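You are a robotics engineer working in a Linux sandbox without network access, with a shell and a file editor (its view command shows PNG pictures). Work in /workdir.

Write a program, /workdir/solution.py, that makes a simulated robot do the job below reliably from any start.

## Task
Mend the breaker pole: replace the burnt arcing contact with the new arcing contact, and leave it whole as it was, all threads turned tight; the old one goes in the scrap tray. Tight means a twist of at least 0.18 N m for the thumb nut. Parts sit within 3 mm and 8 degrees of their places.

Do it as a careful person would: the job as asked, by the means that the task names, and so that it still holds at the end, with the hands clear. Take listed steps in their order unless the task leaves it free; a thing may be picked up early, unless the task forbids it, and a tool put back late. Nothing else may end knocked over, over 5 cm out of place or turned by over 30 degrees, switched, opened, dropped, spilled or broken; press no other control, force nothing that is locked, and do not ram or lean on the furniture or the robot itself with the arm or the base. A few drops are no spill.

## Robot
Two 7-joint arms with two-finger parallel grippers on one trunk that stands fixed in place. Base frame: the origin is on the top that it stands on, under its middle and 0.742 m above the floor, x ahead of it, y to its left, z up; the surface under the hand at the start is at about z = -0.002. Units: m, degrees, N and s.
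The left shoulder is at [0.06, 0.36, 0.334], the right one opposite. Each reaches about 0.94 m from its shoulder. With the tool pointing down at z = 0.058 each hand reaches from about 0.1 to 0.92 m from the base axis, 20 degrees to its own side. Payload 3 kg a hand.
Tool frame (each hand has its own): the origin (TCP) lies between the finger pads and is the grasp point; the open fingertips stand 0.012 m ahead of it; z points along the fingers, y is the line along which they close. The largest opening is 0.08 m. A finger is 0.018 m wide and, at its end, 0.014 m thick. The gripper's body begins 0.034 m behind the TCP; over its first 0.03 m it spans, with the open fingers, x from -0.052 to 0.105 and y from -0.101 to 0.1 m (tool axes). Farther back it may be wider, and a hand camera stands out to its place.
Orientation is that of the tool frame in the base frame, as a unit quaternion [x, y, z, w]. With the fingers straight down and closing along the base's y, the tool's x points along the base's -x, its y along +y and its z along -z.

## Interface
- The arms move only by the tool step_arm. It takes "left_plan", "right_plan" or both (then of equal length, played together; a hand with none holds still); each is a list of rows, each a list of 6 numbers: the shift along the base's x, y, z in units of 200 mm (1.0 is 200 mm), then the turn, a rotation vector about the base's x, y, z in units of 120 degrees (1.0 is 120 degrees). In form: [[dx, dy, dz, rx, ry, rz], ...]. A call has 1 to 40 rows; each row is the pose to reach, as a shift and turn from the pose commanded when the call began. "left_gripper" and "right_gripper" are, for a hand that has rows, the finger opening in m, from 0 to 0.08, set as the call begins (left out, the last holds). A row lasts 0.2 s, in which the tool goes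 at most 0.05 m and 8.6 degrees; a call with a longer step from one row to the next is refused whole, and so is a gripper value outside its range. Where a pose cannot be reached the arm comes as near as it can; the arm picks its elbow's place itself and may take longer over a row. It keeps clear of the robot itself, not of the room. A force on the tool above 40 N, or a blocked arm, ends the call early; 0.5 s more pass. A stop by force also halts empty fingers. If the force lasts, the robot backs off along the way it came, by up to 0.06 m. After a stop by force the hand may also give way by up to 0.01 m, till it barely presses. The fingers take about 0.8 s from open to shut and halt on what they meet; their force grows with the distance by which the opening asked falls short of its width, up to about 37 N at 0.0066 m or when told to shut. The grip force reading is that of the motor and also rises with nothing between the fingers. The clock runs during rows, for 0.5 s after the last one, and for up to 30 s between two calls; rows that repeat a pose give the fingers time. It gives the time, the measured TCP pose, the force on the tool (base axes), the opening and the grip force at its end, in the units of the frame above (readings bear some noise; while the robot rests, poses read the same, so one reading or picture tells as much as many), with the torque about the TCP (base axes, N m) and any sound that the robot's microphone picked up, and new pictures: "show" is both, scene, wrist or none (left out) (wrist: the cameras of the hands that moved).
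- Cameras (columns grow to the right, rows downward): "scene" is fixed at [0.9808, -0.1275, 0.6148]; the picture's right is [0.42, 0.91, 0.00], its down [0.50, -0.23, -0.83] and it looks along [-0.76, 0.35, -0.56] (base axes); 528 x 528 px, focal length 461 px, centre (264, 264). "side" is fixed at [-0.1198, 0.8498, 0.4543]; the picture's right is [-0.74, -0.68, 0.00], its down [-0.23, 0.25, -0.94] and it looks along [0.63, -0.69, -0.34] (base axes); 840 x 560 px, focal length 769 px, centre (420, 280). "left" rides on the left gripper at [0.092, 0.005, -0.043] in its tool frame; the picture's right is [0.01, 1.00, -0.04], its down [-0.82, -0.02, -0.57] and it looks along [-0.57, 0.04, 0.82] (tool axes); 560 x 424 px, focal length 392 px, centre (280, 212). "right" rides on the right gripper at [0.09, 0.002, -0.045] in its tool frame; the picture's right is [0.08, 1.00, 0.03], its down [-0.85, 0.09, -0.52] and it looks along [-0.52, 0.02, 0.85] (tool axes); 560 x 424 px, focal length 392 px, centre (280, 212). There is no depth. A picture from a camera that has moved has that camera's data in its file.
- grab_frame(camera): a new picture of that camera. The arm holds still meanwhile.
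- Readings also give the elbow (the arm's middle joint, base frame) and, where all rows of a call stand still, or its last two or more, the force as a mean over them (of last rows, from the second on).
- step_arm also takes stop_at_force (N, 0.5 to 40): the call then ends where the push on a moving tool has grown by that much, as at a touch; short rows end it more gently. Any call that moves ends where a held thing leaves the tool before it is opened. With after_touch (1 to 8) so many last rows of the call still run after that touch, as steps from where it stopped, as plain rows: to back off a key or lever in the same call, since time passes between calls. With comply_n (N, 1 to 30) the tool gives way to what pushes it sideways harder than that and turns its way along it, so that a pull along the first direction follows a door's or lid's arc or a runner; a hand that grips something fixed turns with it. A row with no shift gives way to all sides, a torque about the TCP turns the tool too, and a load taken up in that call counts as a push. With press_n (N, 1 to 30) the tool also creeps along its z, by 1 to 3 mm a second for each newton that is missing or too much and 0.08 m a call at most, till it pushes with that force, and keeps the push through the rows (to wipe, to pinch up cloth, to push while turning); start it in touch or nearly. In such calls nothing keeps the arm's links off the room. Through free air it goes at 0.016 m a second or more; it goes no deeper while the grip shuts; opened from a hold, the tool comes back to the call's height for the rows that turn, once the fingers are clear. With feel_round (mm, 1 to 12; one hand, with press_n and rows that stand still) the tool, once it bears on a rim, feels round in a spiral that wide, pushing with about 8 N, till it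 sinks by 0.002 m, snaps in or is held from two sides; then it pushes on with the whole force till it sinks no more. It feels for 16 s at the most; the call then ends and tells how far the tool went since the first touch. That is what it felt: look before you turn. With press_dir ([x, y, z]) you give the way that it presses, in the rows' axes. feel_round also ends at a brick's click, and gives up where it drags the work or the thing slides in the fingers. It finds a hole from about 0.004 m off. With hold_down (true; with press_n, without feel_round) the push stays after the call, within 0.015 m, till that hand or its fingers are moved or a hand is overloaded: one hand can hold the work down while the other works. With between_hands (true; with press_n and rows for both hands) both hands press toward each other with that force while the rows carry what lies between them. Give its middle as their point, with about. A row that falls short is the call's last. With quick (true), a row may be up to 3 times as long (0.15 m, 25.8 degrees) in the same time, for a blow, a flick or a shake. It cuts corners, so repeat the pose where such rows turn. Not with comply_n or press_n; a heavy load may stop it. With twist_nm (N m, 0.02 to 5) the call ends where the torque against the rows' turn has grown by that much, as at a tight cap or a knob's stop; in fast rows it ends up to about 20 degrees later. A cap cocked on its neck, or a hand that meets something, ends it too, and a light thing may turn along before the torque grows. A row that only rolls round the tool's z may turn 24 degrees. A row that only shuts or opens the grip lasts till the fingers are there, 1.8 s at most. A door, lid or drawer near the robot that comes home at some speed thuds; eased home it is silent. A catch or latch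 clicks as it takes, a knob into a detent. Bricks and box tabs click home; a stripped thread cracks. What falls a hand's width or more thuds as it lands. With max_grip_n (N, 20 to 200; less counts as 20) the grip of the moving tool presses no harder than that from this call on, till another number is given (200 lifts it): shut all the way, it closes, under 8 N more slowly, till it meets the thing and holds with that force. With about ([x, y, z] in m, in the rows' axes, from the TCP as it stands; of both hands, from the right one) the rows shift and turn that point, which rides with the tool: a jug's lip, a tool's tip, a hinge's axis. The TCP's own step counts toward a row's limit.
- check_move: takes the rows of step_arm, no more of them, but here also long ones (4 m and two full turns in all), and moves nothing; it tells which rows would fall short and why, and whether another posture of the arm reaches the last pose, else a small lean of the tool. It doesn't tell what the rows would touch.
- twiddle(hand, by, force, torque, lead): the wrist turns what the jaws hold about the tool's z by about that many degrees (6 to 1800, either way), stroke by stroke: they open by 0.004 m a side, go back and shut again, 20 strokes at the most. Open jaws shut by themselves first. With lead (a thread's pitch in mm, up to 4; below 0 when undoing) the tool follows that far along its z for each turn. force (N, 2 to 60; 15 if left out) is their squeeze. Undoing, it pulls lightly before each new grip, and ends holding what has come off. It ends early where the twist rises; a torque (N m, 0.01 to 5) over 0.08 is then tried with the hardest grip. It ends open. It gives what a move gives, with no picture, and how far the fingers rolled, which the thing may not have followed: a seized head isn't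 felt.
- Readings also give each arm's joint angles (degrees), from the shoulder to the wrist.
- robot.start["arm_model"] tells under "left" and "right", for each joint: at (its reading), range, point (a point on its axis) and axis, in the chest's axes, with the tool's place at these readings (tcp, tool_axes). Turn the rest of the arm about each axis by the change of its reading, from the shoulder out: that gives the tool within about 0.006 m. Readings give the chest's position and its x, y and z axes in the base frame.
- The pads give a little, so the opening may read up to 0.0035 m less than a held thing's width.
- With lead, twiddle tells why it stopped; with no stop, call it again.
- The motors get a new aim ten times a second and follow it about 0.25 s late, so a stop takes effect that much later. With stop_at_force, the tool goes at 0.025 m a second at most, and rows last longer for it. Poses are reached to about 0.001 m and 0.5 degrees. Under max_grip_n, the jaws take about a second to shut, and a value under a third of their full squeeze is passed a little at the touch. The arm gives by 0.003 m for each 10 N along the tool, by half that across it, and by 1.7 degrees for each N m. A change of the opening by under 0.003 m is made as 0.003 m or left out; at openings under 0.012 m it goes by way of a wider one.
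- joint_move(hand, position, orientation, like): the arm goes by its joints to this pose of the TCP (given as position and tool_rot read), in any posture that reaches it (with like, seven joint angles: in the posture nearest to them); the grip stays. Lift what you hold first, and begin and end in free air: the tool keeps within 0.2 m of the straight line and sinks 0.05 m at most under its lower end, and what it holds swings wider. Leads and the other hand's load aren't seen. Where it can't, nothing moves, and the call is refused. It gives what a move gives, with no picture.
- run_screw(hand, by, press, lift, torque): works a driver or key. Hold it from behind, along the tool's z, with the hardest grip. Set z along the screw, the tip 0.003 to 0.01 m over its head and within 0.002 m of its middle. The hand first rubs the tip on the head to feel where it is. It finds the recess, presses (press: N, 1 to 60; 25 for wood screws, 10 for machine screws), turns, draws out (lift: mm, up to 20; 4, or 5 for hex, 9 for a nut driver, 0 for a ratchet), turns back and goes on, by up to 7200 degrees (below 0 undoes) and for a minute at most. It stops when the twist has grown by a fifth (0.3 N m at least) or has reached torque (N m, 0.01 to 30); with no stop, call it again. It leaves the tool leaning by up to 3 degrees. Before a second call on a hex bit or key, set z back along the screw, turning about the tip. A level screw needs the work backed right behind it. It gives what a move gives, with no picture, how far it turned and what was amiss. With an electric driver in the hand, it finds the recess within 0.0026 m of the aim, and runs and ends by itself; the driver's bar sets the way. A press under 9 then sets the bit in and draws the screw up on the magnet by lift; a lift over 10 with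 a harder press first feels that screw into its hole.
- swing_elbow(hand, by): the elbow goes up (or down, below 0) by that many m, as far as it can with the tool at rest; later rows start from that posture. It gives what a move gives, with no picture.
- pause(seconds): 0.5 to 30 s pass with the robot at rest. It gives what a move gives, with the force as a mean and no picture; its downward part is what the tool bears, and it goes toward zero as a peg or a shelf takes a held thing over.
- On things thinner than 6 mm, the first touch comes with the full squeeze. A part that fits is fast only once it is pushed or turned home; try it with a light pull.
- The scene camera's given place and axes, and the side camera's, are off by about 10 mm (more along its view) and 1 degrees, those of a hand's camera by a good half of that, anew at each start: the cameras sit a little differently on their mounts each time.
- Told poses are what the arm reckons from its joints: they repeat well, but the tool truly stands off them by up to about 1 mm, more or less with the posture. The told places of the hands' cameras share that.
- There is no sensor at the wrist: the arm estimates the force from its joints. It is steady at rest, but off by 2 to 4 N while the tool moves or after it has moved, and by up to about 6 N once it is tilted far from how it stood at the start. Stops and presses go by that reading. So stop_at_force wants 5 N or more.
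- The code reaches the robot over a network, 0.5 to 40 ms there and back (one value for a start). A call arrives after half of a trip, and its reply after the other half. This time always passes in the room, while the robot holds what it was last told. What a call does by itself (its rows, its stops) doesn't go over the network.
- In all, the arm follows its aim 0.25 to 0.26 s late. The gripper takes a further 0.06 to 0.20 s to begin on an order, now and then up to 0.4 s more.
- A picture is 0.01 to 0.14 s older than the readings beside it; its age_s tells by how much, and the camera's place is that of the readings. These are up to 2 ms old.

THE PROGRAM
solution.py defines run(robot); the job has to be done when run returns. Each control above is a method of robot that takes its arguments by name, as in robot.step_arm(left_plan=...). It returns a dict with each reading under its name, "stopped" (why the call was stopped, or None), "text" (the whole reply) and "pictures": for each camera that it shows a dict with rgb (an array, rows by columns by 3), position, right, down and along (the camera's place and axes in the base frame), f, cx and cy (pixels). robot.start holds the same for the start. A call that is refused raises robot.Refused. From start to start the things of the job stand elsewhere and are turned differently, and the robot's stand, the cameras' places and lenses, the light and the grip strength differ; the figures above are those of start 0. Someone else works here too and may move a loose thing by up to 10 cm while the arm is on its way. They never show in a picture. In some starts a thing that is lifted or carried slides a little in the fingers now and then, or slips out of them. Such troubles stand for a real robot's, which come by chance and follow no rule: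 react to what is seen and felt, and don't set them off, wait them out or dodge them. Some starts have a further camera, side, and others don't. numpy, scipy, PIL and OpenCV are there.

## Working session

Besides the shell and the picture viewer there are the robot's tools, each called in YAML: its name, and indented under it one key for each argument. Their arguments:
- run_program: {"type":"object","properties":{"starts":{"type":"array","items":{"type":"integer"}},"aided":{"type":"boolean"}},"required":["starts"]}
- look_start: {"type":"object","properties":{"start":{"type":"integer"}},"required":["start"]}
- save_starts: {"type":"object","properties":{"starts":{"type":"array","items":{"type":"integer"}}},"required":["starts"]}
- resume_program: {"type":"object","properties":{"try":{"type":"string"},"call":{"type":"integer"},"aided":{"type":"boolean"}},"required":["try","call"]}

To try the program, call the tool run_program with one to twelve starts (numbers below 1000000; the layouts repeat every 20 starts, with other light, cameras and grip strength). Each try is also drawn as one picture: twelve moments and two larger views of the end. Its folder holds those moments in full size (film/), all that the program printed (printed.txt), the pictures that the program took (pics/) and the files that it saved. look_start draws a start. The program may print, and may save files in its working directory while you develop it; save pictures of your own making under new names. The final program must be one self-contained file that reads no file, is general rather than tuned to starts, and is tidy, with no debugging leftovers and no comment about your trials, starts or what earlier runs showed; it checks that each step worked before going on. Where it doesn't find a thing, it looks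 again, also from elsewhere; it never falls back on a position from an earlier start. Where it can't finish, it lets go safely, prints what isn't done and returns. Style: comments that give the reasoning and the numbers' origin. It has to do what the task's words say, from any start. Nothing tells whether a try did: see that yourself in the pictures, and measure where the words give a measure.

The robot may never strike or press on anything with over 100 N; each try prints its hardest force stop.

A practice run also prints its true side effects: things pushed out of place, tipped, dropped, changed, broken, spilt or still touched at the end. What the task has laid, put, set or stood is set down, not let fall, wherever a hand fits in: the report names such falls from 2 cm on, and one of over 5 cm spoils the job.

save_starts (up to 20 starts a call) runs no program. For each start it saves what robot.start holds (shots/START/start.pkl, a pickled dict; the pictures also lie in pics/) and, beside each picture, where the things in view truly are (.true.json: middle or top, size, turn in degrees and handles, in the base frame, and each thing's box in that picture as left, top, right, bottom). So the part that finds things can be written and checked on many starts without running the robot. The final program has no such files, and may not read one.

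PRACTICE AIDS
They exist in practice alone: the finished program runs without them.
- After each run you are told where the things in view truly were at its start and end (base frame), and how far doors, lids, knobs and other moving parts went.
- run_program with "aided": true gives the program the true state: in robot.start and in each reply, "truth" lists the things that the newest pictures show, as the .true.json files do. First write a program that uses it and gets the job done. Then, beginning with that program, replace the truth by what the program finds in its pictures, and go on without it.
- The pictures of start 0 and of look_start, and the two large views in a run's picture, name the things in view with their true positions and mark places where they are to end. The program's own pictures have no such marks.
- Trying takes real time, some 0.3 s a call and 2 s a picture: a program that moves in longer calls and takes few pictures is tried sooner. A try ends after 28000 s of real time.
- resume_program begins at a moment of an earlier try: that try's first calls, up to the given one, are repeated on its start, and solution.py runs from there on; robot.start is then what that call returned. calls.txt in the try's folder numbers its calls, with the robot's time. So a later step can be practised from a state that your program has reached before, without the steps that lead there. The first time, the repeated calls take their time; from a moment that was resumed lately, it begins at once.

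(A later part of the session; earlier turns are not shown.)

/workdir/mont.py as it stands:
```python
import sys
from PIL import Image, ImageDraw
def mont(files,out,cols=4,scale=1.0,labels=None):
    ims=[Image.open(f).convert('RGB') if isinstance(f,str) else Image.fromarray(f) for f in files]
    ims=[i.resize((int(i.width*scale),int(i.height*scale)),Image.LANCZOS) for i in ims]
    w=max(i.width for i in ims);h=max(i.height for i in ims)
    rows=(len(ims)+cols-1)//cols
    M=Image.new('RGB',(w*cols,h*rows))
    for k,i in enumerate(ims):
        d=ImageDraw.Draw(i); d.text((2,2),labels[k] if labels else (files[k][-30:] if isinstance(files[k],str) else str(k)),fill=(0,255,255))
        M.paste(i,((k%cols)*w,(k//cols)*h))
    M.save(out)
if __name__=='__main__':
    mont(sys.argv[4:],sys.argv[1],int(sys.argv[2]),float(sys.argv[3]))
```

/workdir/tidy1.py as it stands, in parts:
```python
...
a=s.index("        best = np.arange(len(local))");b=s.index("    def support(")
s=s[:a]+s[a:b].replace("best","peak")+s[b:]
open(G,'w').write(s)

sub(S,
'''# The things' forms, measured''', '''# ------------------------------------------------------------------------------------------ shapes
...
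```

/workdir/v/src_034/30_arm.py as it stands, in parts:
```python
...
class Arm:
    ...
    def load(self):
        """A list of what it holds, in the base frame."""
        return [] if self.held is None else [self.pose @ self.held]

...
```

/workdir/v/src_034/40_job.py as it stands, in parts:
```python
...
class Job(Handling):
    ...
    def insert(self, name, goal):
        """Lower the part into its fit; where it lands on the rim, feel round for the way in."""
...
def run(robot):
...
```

run_program:
  starts: [68,69,70,71,72,73,74,75,76,77,78,79]

```text
start 68: the program ran to its end; ended at 1393 s after 878 calls; force stops 0; side effects: none; picture: runs/035_start68/film.png
truly, at the start (base frame, m): arcing contact middle [0.331, 0.168, 0.023], turned 102.0 degrees; arc hood middle [0.363, -0.014, 0.084], turned -95.0 degrees; thumb nut middle [0.369, 0.057, 0.066], turned -95.0 degrees; pole scrap top [0.352, -0.288, 0.002], turned -83.0 degrees; leaflet middle [0.631, -0.055, 0.137], turned -107.0 degrees; scrap tray middle [0.352, -0.288, 0.013], turned -83.0 degrees
truly, at the end (base frame, m): arcing contact middle [0.363, -0.014, 0.061], turned 85.0 degrees; arc hood middle [0.364, -0.014, 0.084], turned -95.0 degrees; thumb nut middle [0.369, 0.057, 0.066], turned -91.0 degrees; thumb nut middle [0.357, -0.085, 0.066], turned 9.0 degrees; burnt arcing contact middle [0.351, -0.287, 0.027], turned -83.0 degrees; pole scrap top [0.352, -0.288, 0.002], turned -83.0 degrees

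start 69: the program ran to its end; ended at 1196 s after 724 calls; force stops 0; side effects: none; picture: runs/035_start69/film.png
truly, at the start (base frame, m): arcing contact middle [0.273, 0.198, 0.024], turned 60.0 degrees; arc hood middle [0.311, 0.066, 0.085], turned -84.0 degrees; thumb nut middle [0.303, 0.138, 0.067], turned -84.0 degrees; thumb nut middle [0.319, -0.005, 0.067], turned -84.0 degrees; pole scrap top [0.364, -0.225, 0.002], turned -74.0 degrees; leaflet middle [0.568, 0.024, 0.136], turned -88.0 degrees
truly, at the end (base frame, m): arcing contact middle [0.31, 0.066, 0.062], turned 97.0 degrees; arc hood middle [0.31, 0.066, 0.085], turned -84.0 degrees; thumb nut middle [0.303, 0.138, 0.067], turned -91.0 degrees; thumb nut middle [0.319, -0.005, 0.067], turned -33.0 degrees; burnt arcing contact middle [0.376, -0.225, 0.028], turned -75.0 degrees; pole scrap top [0.364, -0.225, 0.002], turned -74.0 degrees

start 70: the program ran to its end; ended at 1317 s after 788 calls; force stops 0; side effects: none; picture: runs/035_start70/film.png
truly, at the start (base frame, m): arcing contact middle [0.133, 0.054, 0.021], turned 46.0 degrees; arc hood middle [0.285, 0.085, 0.075], turned -87.0 degrees; thumb nut middle [0.282, 0.149, 0.061], turned 9.0 degrees; thumb nut middle [0.288, 0.021, 0.06], turned -32.0 degrees; pole scrap top [0.333, -0.171, 0.002], turned -89.0 degrees; leaflet middle [0.517, 0.11, 0.122], turned -85.0 degrees; scrap tray middle [0.333, -0.171, 0.013], turned -89.0 degrees
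truly, at the end (base frame, m): arcing contact middle [0.285, 0.085, 0.055], turned -87.0 degrees; arc hood middle [0.285, 0.085, 0.075], turned -87.0 degrees; thumb nut middle [0.282, 0.149, 0.059], turned -78.0 degrees; thumb nut middle [0.288, 0.021, 0.059], turned -65.0 degrees; burnt arcing contact middle [0.347, -0.175, 0.024], turned -89.0 degrees; pole scrap top [0.333, -0.171, 0.002], turned -89.0 degrees

start 71: the program ran to its end; ended at 1243 s after 753 calls; force stops 0; side effects: none; picture: runs/035_start71/film.png
truly, at the start (base frame, m): arcing contact middle [0.297, 0.087, 0.017], turned -149.0 degrees; arc hood middle [0.357, -0.043, 0.075], turned -89.0 degrees; thumb nut middle [0.356, 0.024, 0.059], turned 75.0 degrees; thumb nut middle [0.358, -0.111, 0.059], turned 103.0 degrees; pole scrap top [0.403, -0.287, -0.003], turned -78.0 degrees; leaflet middle [0.603, 0.095, 0.129], turned -83.0 degrees; scrap tray middle [0.403, -0.287, 0.008], turned -78.0 degrees
truly, at the end (base frame, m): arcing contact middle [0.357, -0.043, 0.053], turned -89.0 degrees; arc hood middle [0.357, -0.042, 0.075], turned -89.0 degrees; thumb nut middle [0.356, 0.024, 0.058], turned -85.0 degrees; thumb nut middle [0.358, -0.111, 0.058], turned -56.0 degrees; burnt arcing contact middle [0.402, -0.286, 0.021], turned -79.0 degrees; pole scrap top [0.403, -0.287, -0.003], turned -78.0 degrees

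start 72: the program ran to its end; ended at 1335 s after 843 calls; force stops 0; side effects: none; picture: runs/035_start72/film.png
truly, at the start (base frame, m): arcing contact middle [0.34, 0.353, 0.02], turned -152.0 degrees; arc hood middle [0.372, 0.162, 0.076], turned -86.0 degrees; thumb nut middle [0.367, 0.227, 0.06], turned -86.0 degrees; thumb nut middle [0.377, 0.096, 0.061], turned -59.0 degrees; pole scrap top [0.429, -0.113, 0.001], turned -67.0 degrees; leaflet middle [0.627, 0.249, 0.13], turned -73.0 degrees; scrap tray middle [0.429, -0.113, 0.012], turned -67.0 degrees
truly, at the end (base frame, m): arcing contact middle [0.372, 0.162, 0.055], turned 95.0 degrees; arc hood middle [0.373, 0.162, 0.076], turned -86.0 degrees; thumb nut middle [0.367, 0.227, 0.06], turned -96.0 degrees; thumb nut middle [0.377, 0.096, 0.06], turned -92.0 degrees; burnt arcing contact middle [0.429, -0.11, 0.024], turned -66.0 degrees; pole scrap top [0.429, -0.113, 0.001], turned -67.0 degrees

start 73: the program ran to its end; ended at 1224 s after 758 calls; force stops 0; side effects: none; picture: runs/035_start73/film.png
truly, at the start (base frame, m): arcing contact middle [0.279, 0.113, 0.021], turned 60.0 degrees; arc hood middle [0.353, 0.013, 0.076], turned -94.0 degrees; thumb nut middle [0.358, 0.076, 0.061], turned -13.0 degrees; thumb nut middle [0.348, -0.051, 0.061], turned 98.0 degrees; pole scrap top [0.345, -0.242, 0.002], turned -90.0 degrees; leaflet middle [0.537, 0.074, 0.139], turned -97.0 degrees; scrap tray middle [0.345, -0.242, 0.014], turned -90.0 degrees
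truly, at the end (base frame, m): arcing contact middle [0.354, 0.013, 0.055], turned 86.0 degrees; arc hood middle [0.354, 0.013, 0.076], turned -94.0 degrees; thumb nut middle [0.358, 0.076, 0.06], turned -80.0 degrees; thumb nut middle [0.348, -0.051, 0.06], turned -52.0 degrees; burnt arcing contact middle [0.347, -0.244, 0.025], turned -89.0 degrees; pole scrap top [0.345, -0.242, 0.002], turned -90.0 degrees

start 74: the program ran to its end; ended at 1249 s after 759 calls; force stops 0; side effects: none; picture: runs/035_start74/film.png
truly, at the start (base frame, m): arcing contact middle [0.23, 0.137, 0.019], turned -32.0 degrees; arc hood middle [0.321, -0.059, 0.073], turned -94.0 degrees; thumb nut middle [0.325, 0.005, 0.057], turned -94.0 degrees; thumb nut middle [0.317, -0.122, 0.057], turned -94.0 degrees; pole scrap top [0.337, -0.306, 0.0], turned -89.0 degrees; leaflet middle [0.54, 0.012, 0.128], turned -81.0 degrees; scrap tray middle [0.337, -0.306, 0.012], turned -89.0 degrees
truly, at the end (base frame, m): arcing contact middle [0.321, -0.059, 0.053], turned -94.0 degrees; arc hood middle [0.321, -0.059, 0.073], turned -94.0 degrees; thumb nut middle [0.317, -0.122, 0.057], turned -105.0 degrees; burnt arcing contact middle [0.337, -0.307, 0.023], turned -89.0 degrees; pole scrap top [0.337, -0.306, 0.0], turned -89.0 degrees

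start 75: the program ran to its end; ended at 1161 s after 729 calls; force stops 0; side effects: none; picture: runs/035_start75/film.png
truly, at the start (base frame, m): arcing contact middle [0.243, 0.155, 0.014], turned -62.0 degrees; arc hood middle [0.383, -0.013, 0.07], turned -89.0 degrees; thumb nut middle [0.382, 0.053, 0.053], turned -89.0 degrees; thumb nut middle [0.384, -0.079, 0.055], turned 89.0 degrees; pole scrap top [0.389, -0.28, -0.006], turned -90.0 degrees; leaflet middle [0.608, 0.067, 0.124], turned -81.0 degrees; scrap tray middle [0.389, -0.28, 0.006], turned -90.0 degrees
truly, at the end (base frame, m): arcing contact middle [0.383, -0.013, 0.048], turned -89.0 degrees; arc hood middle [0.382, -0.012, 0.07], turned -89.0 degrees; thumb nut middle [0.384, -0.079, 0.053], turned -46.0 degrees; burnt arcing contact middle [0.389, -0.28, 0.018], turned -90.0 degrees; pole scrap top [0.389, -0.28, -0.006], turned -90.0 degrees

start 76: the program ran to its end; ended at 1120 s after 675 calls; force stops 0; side effects: none; picture: runs/035_start76/film.png
truly, at the start (base frame, m): arcing contact middle [0.467, 0.236, 0.015], turned 161.0 degrees; arc hood middle [0.37, 0.181, 0.074], turned -85.0 degrees; thumb nut middle [0.364, 0.249, 0.058], turned -53.0 degrees; thumb nut middle [0.376, 0.113, 0.057], turned 157.0 degrees; pole scrap top [0.33, 0.016, -0.005], turned -35.0 degrees; leaflet middle [0.64, 0.146, 0.13], turned -91.0 degrees; scrap tray middle [0.33, 0.016, 0.006], turned -35.0 degrees
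truly, at the end (base frame, m): arcing contact middle [0.37, 0.181, 0.052], turned 96.0 degrees; arc hood middle [0.371, 0.182, 0.074], turned -85.0 degrees; thumb nut middle [0.364, 0.249, 0.057], turned -95.0 degrees; thumb nut middle [0.376, 0.113, 0.057], turned -86.0 degrees; burnt arcing contact middle [0.331, 0.014, 0.019], turned -80.0 degrees; pole scrap top [0.33, 0.016, -0.005], turned -35.0 degrees

start 77: the program ran to its end; ended at 1249 s after 764 calls; force stops 0; side effects: none; picture: runs/035_start77/film.png
truly, at the start (base frame, m): arcing contact middle [0.238, 0.348, 0.013], turned -102.0 degrees; arc hood middle [0.37, 0.1, 0.069], turned -84.0 degrees; thumb nut middle [0.363, 0.164, 0.053], turned 157.0 degrees; thumb nut middle [0.376, 0.035, 0.054], turned 38.0 degrees; leaflet middle [0.594, 0.21, 0.13], turned -103.0 degrees; scrap tray middle [0.432, -0.154, 0.005], turned -94.0 degrees
truly, at the end (base frame, m): arcing contact middle [0.369, 0.1, 0.048], turned 96.0 degrees; arc hood middle [0.37, 0.101, 0.069], turned -84.0 degrees; thumb nut middle [0.363, 0.164, 0.053], turned -78.0 degrees; thumb nut middle [0.376, 0.035, 0.053], turned -14.0 degrees; burnt arcing contact middle [0.431, -0.155, 0.017], turned -93.0 degrees; pole scrap top [0.432, -0.154, -0.006], turned -94.0 degrees

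start 78: the program ran to its end; ended at 1480 s after 927 calls; force stops 0; side effects: none; picture: runs/035_start78/film.png
truly, at the start (base frame, m): arcing contact middle [0.223, 0.096, 0.017], turned -35.0 degrees; arc hood middle [0.365, 0.085, 0.076], turned -87.0 degrees; thumb nut middle [0.36, 0.154, 0.061], turned -114.0 degrees; thumb nut middle [0.369, 0.016, 0.059], turned 115.0 degrees; pole scrap top [0.405, -0.173, -0.003], turned -99.0 degrees; leaflet middle [0.595, 0.202, 0.126], turned -101.0 degrees
truly, at the end (base frame, m): arcing contact middle [0.365, 0.086, 0.054], turned -86.0 degrees; arc hood middle [0.365, 0.086, 0.076], turned -87.0 degrees; thumb nut middle [0.36, 0.154, 0.059], turned -73.0 degrees; thumb nut middle [0.369, 0.016, 0.059], turned -50.0 degrees; burnt arcing contact middle [0.406, -0.173, 0.004], turned -99.0 degrees; pole scrap top [0.405, -0.173, -0.003], turned -99.0 degrees

start 79: the program ran to its end; ended at 1305 s after 781 calls; force stops 0; side effects: none; picture: runs/035_start79/film.png
truly, at the start (base frame, m): arcing contact middle [0.357, 0.135, 0.021], turned -176.0 degrees; arc hood middle [0.309, -0.016, 0.078], turned -89.0 degrees; thumb nut middle [0.308, 0.051, 0.063], turned -131.0 degrees; thumb nut middle [0.31, -0.084, 0.061], turned -89.0 degrees; pole scrap top [0.358, -0.277, 0.001], turned -86.0 degrees; leaflet middle [0.543, -0.091, 0.125], turned -75.0 degrees; scrap tray middle [0.358, -0.277, 0.012], turned -86.0 degrees
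truly, at the end (base frame, m): arcing contact middle [0.309, -0.017, 0.056], turned 91.0 degrees; arc hood middle [0.309, -0.017, 0.078], turned -89.0 degrees; thumb nut middle [0.308, 0.051, 0.061], turned -100.0 degrees; thumb nut middle [0.31, -0.084, 0.061], turned -69.0 degrees; burnt arcing contact middle [0.358, -0.276, 0.025], turned -86.0 degrees; pole scrap top [0.358, -0.277, 0.001], turned -86.0 degrees
```

```bash
cd /workdir; cmp solution.py v/final_035.py; for r in runs/035_*; do echo "$r printed $(wc -c < $r/printed.txt) pics $(grep -c grab_frame $r/calls.txt)"; done; ls runs/035_start74/pics | tail -8; tail -3 runs/035_start74/calls.txt; fs=""; for r in runs/035_*; do fs="$fs $(ls $r/pics/*.png $r/pics/*.jpg 2>/dev/null | sort -V | tail -2 | head -1)"; done; echo $fs; python mont.py pics/m.png 4 0.75 $fs
```

```text
runs/035_start68 printed 0 pics 56
runs/035_start69 printed 0 pics 51
runs/035_start70 printed 0 pics 48
runs/035_start71 printed 0 pics 47
runs/035_start72 printed 0 pics 65
runs/035_start73 printed 0 pics 52
runs/035_start74 printed 0 pics 47
runs/035_start75 printed 0 pics 53
runs/035_start76 printed 0 pics 51
runs/035_start77 printed 0 pics 47
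runs/035_start78 printed 0 pics 68
runs/035_start79 printed 0 pics 47
679_left.json
679_left.png
689_left.json
689_left.png
808_left.json
808_left.png
815_left.json
815_left.png
757 1243.2 s step_arm
758 1247.7 s step_arm
759 1248.8 s step_arm
runs/035_start68/pics/929_left.png runs/035_start69/pics/772_left.png runs/035_start70/pics/837_left.png runs/035_start71/pics/802_left.png runs/035_start72/pics/894_left.png runs/035_start73/pics/807_left.png runs/035_start74/pics/808_left.png runs/035_start75/pics/775_left.png runs/035_start76/pics/721_left.png runs/035_start77/pics/813_left.png runs/035_start78/pics/980_left.png runs/035_start79/pics/831_left.png
```

View /workdir/pics/m.png

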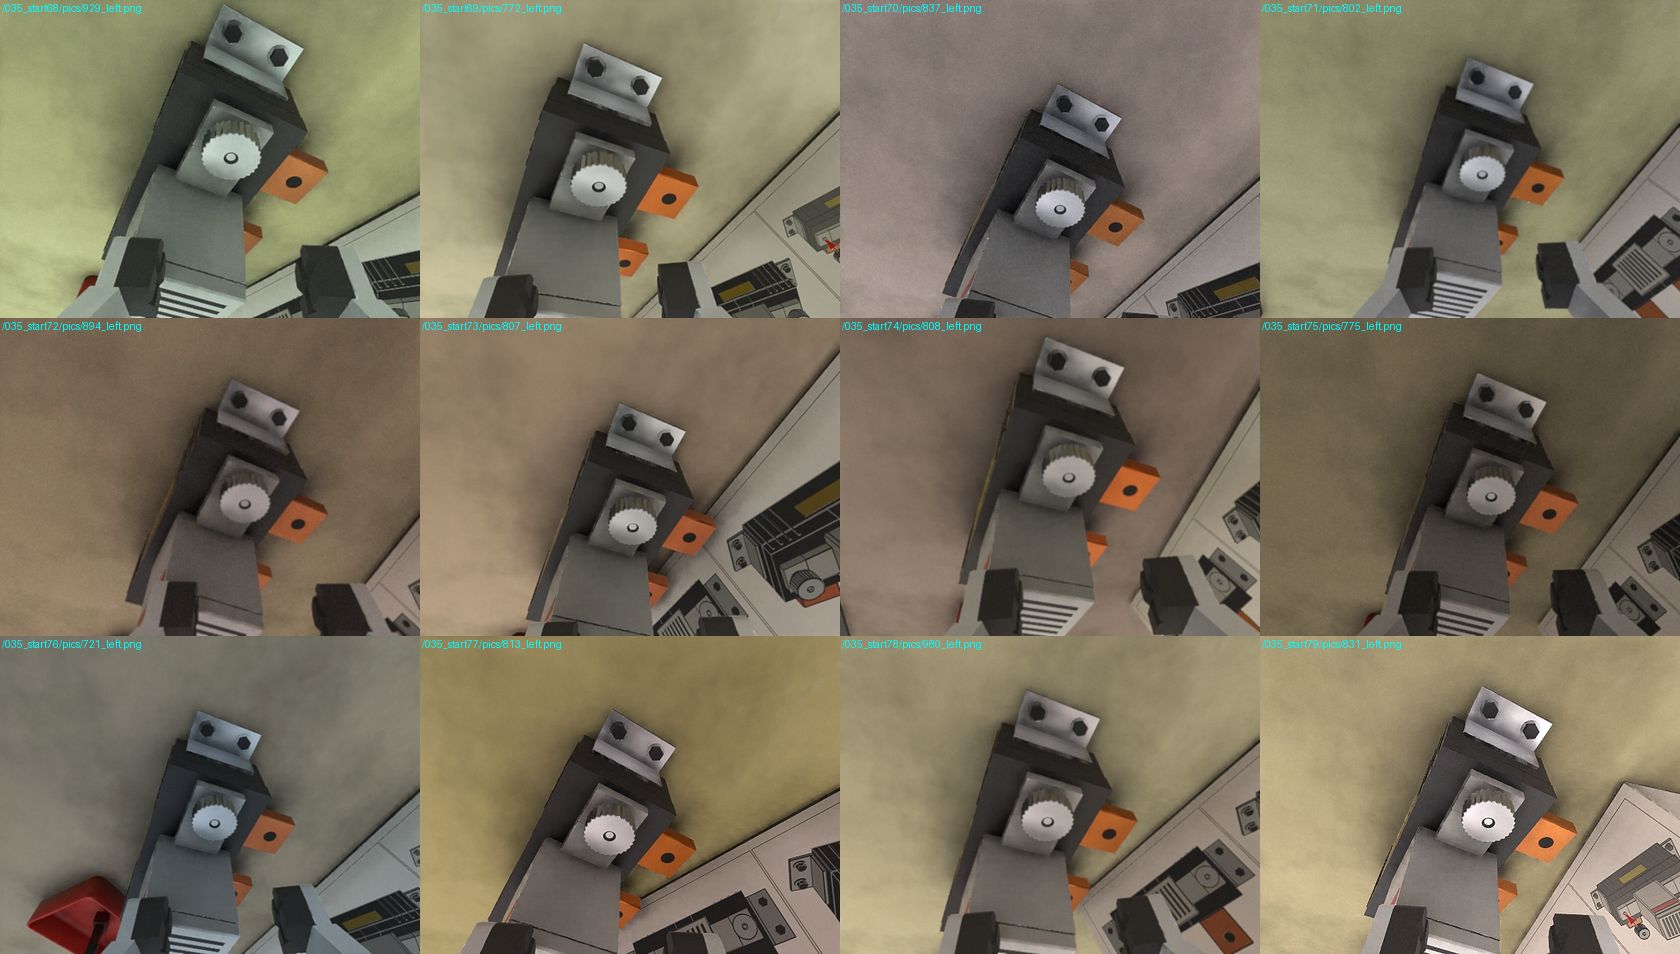

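run_program:
  starts: [80,81,82,83,84,85,86,87]

```text
start 80: the program ran to its end; ended at 1236 s after 737 calls; force stops 0; side effects: none; picture: runs/036_start80/film.png
truly, at the start (base frame, m): arcing contact middle [0.266, 0.347, 0.022], turned 10.0 degrees; arc hood middle [0.341, 0.145, 0.079], turned -88.0 degrees; thumb nut middle [0.339, 0.212, 0.062], turned -88.0 degrees; thumb nut middle [0.344, 0.078, 0.062], turned -88.0 degrees; pole scrap top [0.372, -0.115, 0.002], turned -105.0 degrees; leaflet middle [0.625, 0.045, 0.124], turned -80.0 degrees; scrap tray middle [0.372, -0.115, 0.013], turned -105.0 degrees
truly, at the end (base frame, m): arcing contact middle [0.341, 0.145, 0.057], turned -88.0 degrees; arc hood middle [0.341, 0.145, 0.079], turned -88.0 degrees; thumb nut middle [0.339, 0.212, 0.062], turned -102.0 degrees; thumb nut middle [0.344, 0.078, 0.062], turned -92.0 degrees; burnt arcing contact middle [0.368, -0.115, 0.025], turned -105.0 degrees; pole scrap top [0.372, -0.115, 0.002], turned -105.0 degrees

start 81: the program ran to its end; ended at 1163 s after 689 calls; force stops 0; side effects: none; picture: runs/036_start81/film.png
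truly, at the start (base frame, m): arcing contact middle [0.267, 0.182, 0.023], turned -28.0 degrees; arc hood middle [0.27, -0.001, 0.086], turned -83.0 degrees; thumb nut middle [0.261, 0.072, 0.069], turned 65.0 degrees; thumb nut middle [0.278, -0.074, 0.067], turned -83.0 degrees; pole scrap top [0.335, -0.281, 0.001], turned -87.0 degrees; leaflet middle [0.537, -0.021, 0.123], turned -67.0 degrees; scrap tray middle [0.335, -0.281, 0.013], turned -87.0 degrees
truly, at the end (base frame, m): arcing contact middle [0.27, -0.001, 0.062], turned -83.0 degrees; arc hood middle [0.27, -0.001, 0.086], turned -83.0 degrees; thumb nut middle [0.261, 0.072, 0.067], turned -90.0 degrees; thumb nut middle [0.278, -0.074, 0.067], turned -77.0 degrees; burnt arcing contact middle [0.334, -0.282, 0.027], turned -87.0 degrees; pole scrap top [0.335, -0.281, 0.001], turned -87.0 degrees

start 82: the program ran to its end; ended at 1244 s after 725 calls; force stops 0; side effects: none; picture: runs/036_start82/film.png
truly, at the start (base frame, m): arcing contact middle [0.327, 0.151, 0.013], turned 95.0 degrees; arc hood middle [0.269, -0.043, 0.069], turned -96.0 degrees; thumb nut middle [0.276, 0.023, 0.053], turned -5.0 degrees; thumb nut middle [0.263, -0.108, 0.054], turned -124.0 degrees; pole scrap top [0.275, -0.296, -0.006], turned -92.0 degrees; leaflet middle [0.537, -0.103, 0.13], turned -102.0 degrees; scrap tray middle [0.275, -0.296, 0.006], turned -92.0 degrees
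truly, at the end (base frame, m): arcing contact middle [0.269, -0.042, 0.048], turned 84.0 degrees; arc hood middle [0.27, -0.043, 0.069], turned -96.0 degrees; thumb nut middle [0.276, 0.023, 0.053], turned -106.0 degrees; thumb nut middle [0.263, -0.108, 0.053], turned -73.0 degrees; burnt arcing contact middle [0.289, -0.295, 0.017], turned -93.0 degrees; pole scrap top [0.275, -0.296, -0.006], turned -92.0 degrees

start 83: the program ran to its end; ended at 1105 s after 685 calls; force stops 0; side effects: none; picture: runs/036_start83/film.png
truly, at the start (base frame, m): arcing contact middle [0.334, 0.329, 0.016], turned -150.0 degrees; arc hood middle [0.358, 0.011, 0.073], turned -94.0 degrees; thumb nut middle [0.362, 0.078, 0.057], turned -94.0 degrees; thumb nut middle [0.353, -0.056, 0.057], turned -94.0 degrees; pole scrap top [0.348, -0.266, -0.004], turned -83.0 degrees; leaflet middle [0.626, -0.086, 0.122], turned -88.0 degrees; scrap tray middle [0.348, -0.266, 0.008], turned -83.0 degrees
truly, at the end (base frame, m): arcing contact middle [0.357, 0.011, 0.052], turned 87.0 degrees; arc hood middle [0.359, 0.011, 0.073], turned -94.0 degrees; thumb nut middle [0.362, 0.078, 0.057], turned -90.0 degrees; thumb nut middle [0.353, -0.056, 0.057], turned -77.0 degrees; burnt arcing contact middle [0.348, -0.267, 0.02], turned -84.0 degrees; pole scrap top [0.348, -0.266, -0.004], turned -83.0 degrees

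start 84: the program ran to its end; ended at 1191 s after 720 calls; force stops 0; side effects: none; picture: runs/036_start84/film.png
truly, at the start (base frame, m): arcing contact middle [0.209, 0.163, 0.015], turned -78.0 degrees; arc hood middle [0.37, 0.065, 0.074], turned -85.0 degrees; thumb nut middle [0.376, -0.004, 0.057], turned -85.0 degrees; pole scrap top [0.442, -0.185, -0.005], turned -98.0 degrees; leaflet middle [0.569, 0.179, 0.118], turned -66.0 degrees; scrap tray middle [0.442, -0.185, 0.007], turned -98.0 degrees
truly, at the end (base frame, m): arcing contact middle [0.37, 0.065, 0.052], turned -85.0 degrees; arc hood middle [0.37, 0.065, 0.074], turned -85.0 degrees; thumb nut middle [0.376, -0.004, 0.057], turned -87.0 degrees; burnt arcing contact middle [0.442, -0.186, 0.019], turned -99.0 degrees; pole scrap top [0.442, -0.185, -0.005], turned -98.0 degrees

start 85: the program ran to its end; ended at 1084 s after 661 calls; force stops 0; side effects: none; picture: runs/036_start85/film.png
truly, at the start (base frame, m): arcing contact middle [0.344, 0.299, 0.02], turned 63.0 degrees; arc hood middle [0.337, 0.021, 0.078], turned -93.0 degrees; thumb nut middle [0.341, 0.089, 0.062], turned -15.0 degrees; thumb nut middle [0.334, -0.047, 0.061], turned 67.0 degrees; pole scrap top [0.327, -0.252, 0.0], turned -109.0 degrees; leaflet middle [0.588, 0.045, 0.123], turned -96.0 degrees
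truly, at the end (base frame, m): arcing contact middle [0.337, 0.021, 0.056], turned 87.0 degrees; arc hood middle [0.338, 0.021, 0.078], turned -93.0 degrees; thumb nut middle [0.341, 0.089, 0.061], turned -85.0 degrees; burnt arcing contact middle [0.327, -0.25, 0.024], turned -109.0 degrees; pole scrap top [0.327, -0.252, 0.0], turned -109.0 degrees

start 86: the program ran to its end; ended at 1497 s after 897 calls; force stops 0; side effects: none; picture: runs/036_start86/film.png
truly, at the start (base frame, m): arcing contact middle [0.359, 0.158, 0.016], turned -137.0 degrees; arc hood middle [0.261, 0.009, 0.076], turned -94.0 degrees; thumb nut middle [0.265, 0.079, 0.059], turned 45.0 degrees; thumb nut middle [0.256, -0.062, 0.059], turned 104.0 degrees; pole scrap top [0.293, -0.25, -0.005], turned -105.0 degrees; leaflet middle [0.493, 0.076, 0.124], turned -93.0 degrees; scrap tray middle [0.293, -0.25, 0.007], turned -105.0 degrees
truly, at the end (base frame, m): arcing contact middle [0.26, 0.009, 0.054], turned 86.0 degrees; arc hood middle [0.261, 0.008, 0.076], turned -94.0 degrees; thumb nut middle [0.265, 0.079, 0.059], turned -158.0 degrees; thumb nut middle [0.256, -0.062, 0.059], turned -37.0 degrees; burnt arcing contact middle [0.293, -0.25, 0.02], turned -102.0 degrees; pole scrap top [0.293, -0.25, -0.005], turned -105.0 degrees

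start 87: the program ran to its end; ended at 1319 s after 780 calls; force stops 0; side effects: none; picture: runs/036_start87/film.png
truly, at the start (base frame, m): arcing contact middle [0.236, 0.318, 0.017], turned 118.0 degrees; arc hood middle [0.298, -0.019, 0.074], turned -88.0 degrees; thumb nut middle [0.296, 0.048, 0.058], turned -88.0 degrees; thumb nut middle [0.301, -0.087, 0.058], turned -135.0 degrees; pole scrap top [0.353, -0.281, -0.003], turned -100.0 degrees; leaflet middle [0.554, 0.059, 0.12], turned -104.0 degrees
truly, at the end (base frame, m): arcing contact middle [0.298, -0.019, 0.053], turned -88.0 degrees; arc hood middle [0.299, -0.02, 0.074], turned -88.0 degrees; thumb nut middle [0.296, 0.048, 0.058], turned -108.0 degrees; thumb nut middle [0.301, -0.087, 0.058], turned -90.0 degrees; burnt arcing contact middle [0.354, -0.281, 0.021], turned -100.0 degrees; pole scrap top [0.353, -0.281, -0.003], turned -100.0 degrees
```

```bash
cd /workdir
python - <<'E'
import glob,json,re,numpy as np,subprocess
out=[]
for r in sorted(glob.glob('runs/03[56]_*')):
    fs=sorted([f for f in glob.glob(r+'/pics/*.json') if 'true' not in f and '/000_' not in f],key=lambda f:int(f.split('/')[-1].split('_')[0]))
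    s=''
    for f in fs:
        d=json.load(open(f)); a=d.get('along') or d.get('forward') or d.get('look')
        if a is None: print(d.keys()); raise SystemExit
        ang=np.degrees(np.arccos(-a[2])); s+= '.' if 27<ang<40 else 'H'
    first=[i for i,f in enumerate(fs) if '_left' in f][0]+6
    print(r[5:],s[:first],s[first:])
    for m in re.finditer('H+',s[first:]): out.append(fs[first+m.start()+(len(m[0])>1)][:-5]+'.png') if m.end()<len(s)-first or len(m[0])>1 else None
    if r[-2:] in('84','85'): out.insert(0,fs[-2 if r[-2:]=='84' else -5][:-5]+'.png')
print(len(out)); subprocess.run(['python','mont.py','pics/m.png','5','0.62',*out])
E
```

```text
035_start68 HHH.H.....H.... ....HHH...........H......................
035_start69 HHH.H.....H.... ..........................HHH......H
035_start70 HHH.H.....H.... ................................H
035_start71 HHH.H.....H.... ...............................H
035_start72 HHH.H.....H.... .................HHH..HHHH.HHH....HHH............H
035_start73 HHH.H.....H.... ....HHH.............................H
035_start74 HHH.H.....H.... ................................
035_start75 HHH.H.....H.... ..HHH..........................HHHHH.H
035_start76 HHH.H.....H.... .............................HHH...H
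035_start77 HHH.H.....H.... ...............................H
035_start78 HHH.H.....H.... ................................HHH.................H
035_start79 HHH.H.....H.... ...............................H
036_start80 HHH.H.....H.... .................................
036_start81 HHH.H.....H.... ..........................HHH......H
036_start82 HHH.H.....H.... ....HHH.................HHH.........H
036_start83 HHH.H.....H.... ................................
036_start84 HHH.H.....H.... ...............................H
036_start85 HHH.H.....H.... ...............................H
036_start86 HHH.H.....H.... ................HHH.HHH..........HHHHHHHHHHHHHH.....H
036_start87 HHH.H.....H.... ....HHH....HHHH........................H
22
```

View /workdir/pics/m.png

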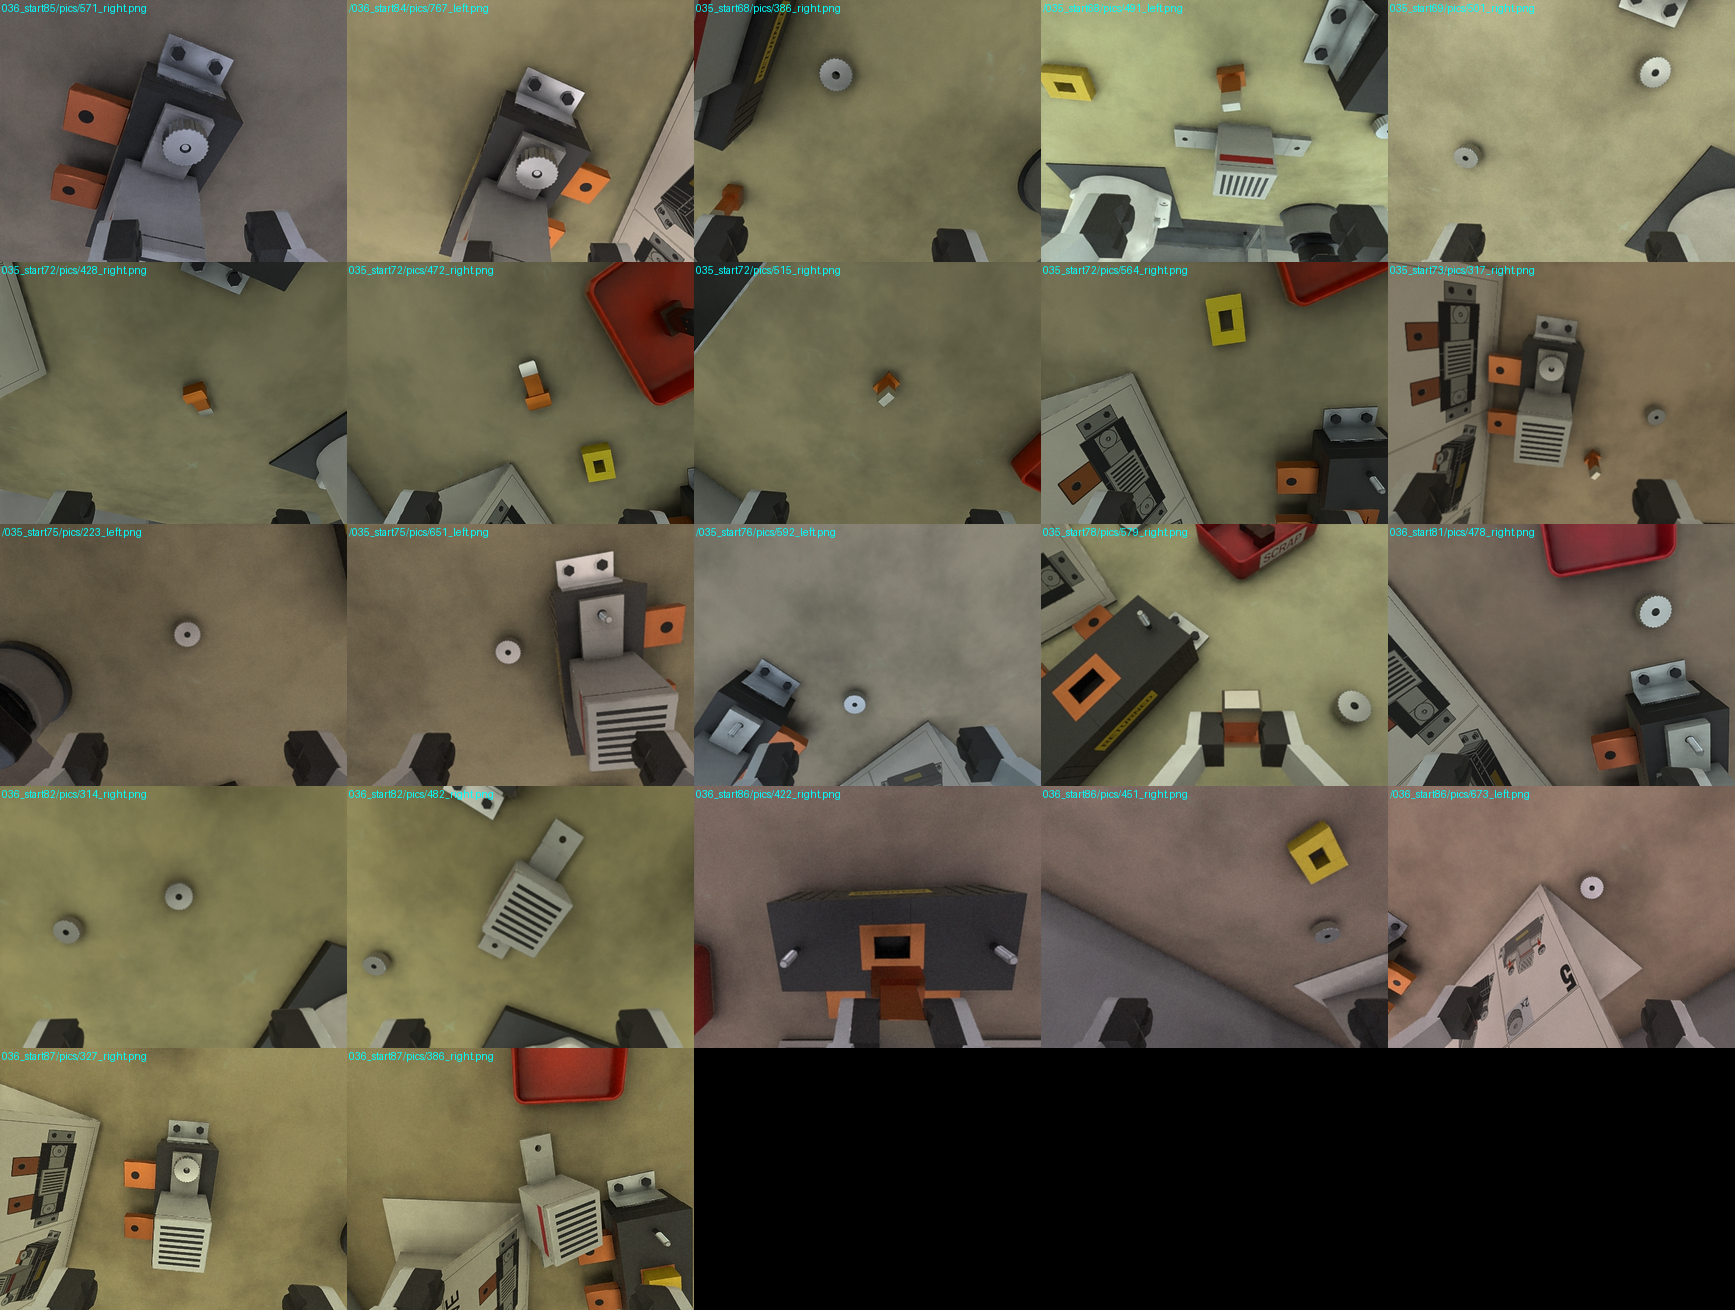

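```bash
cd /workdir; fs=$(ls runs/035_start78/pics/*.png | grep -v /000_ | sort -V | sed -n '28,52p'); python mont.py pics/m.png 5 0.6 $fs
```

```text
(no output)
```

View /workdir/pics/m.png

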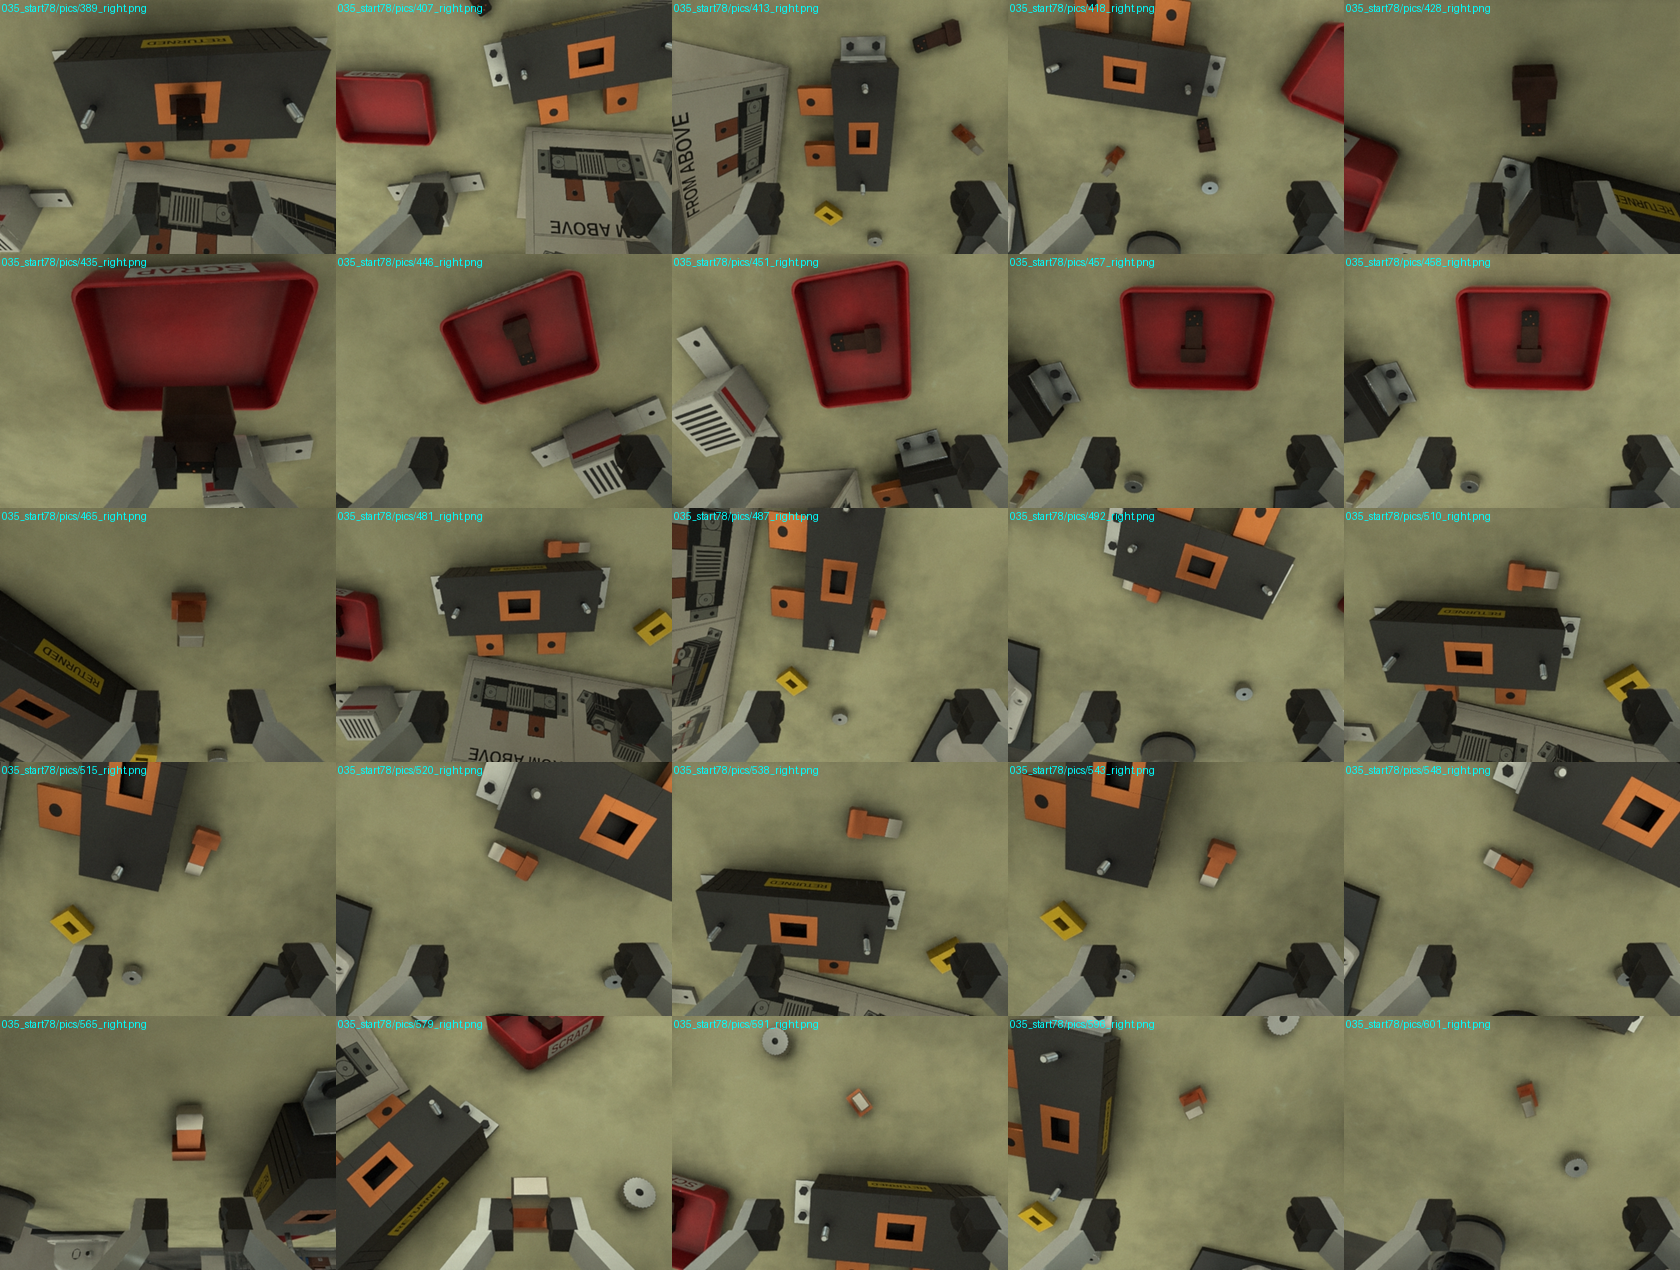

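```bash
cd /workdir && cmp solution.py runs/036_start87/solution.py && cmp solution.py runs/035_start68/solution.py && echo same; cat runs/03[56]_*/printed.txt | wc -c
```

```text
same
0
```

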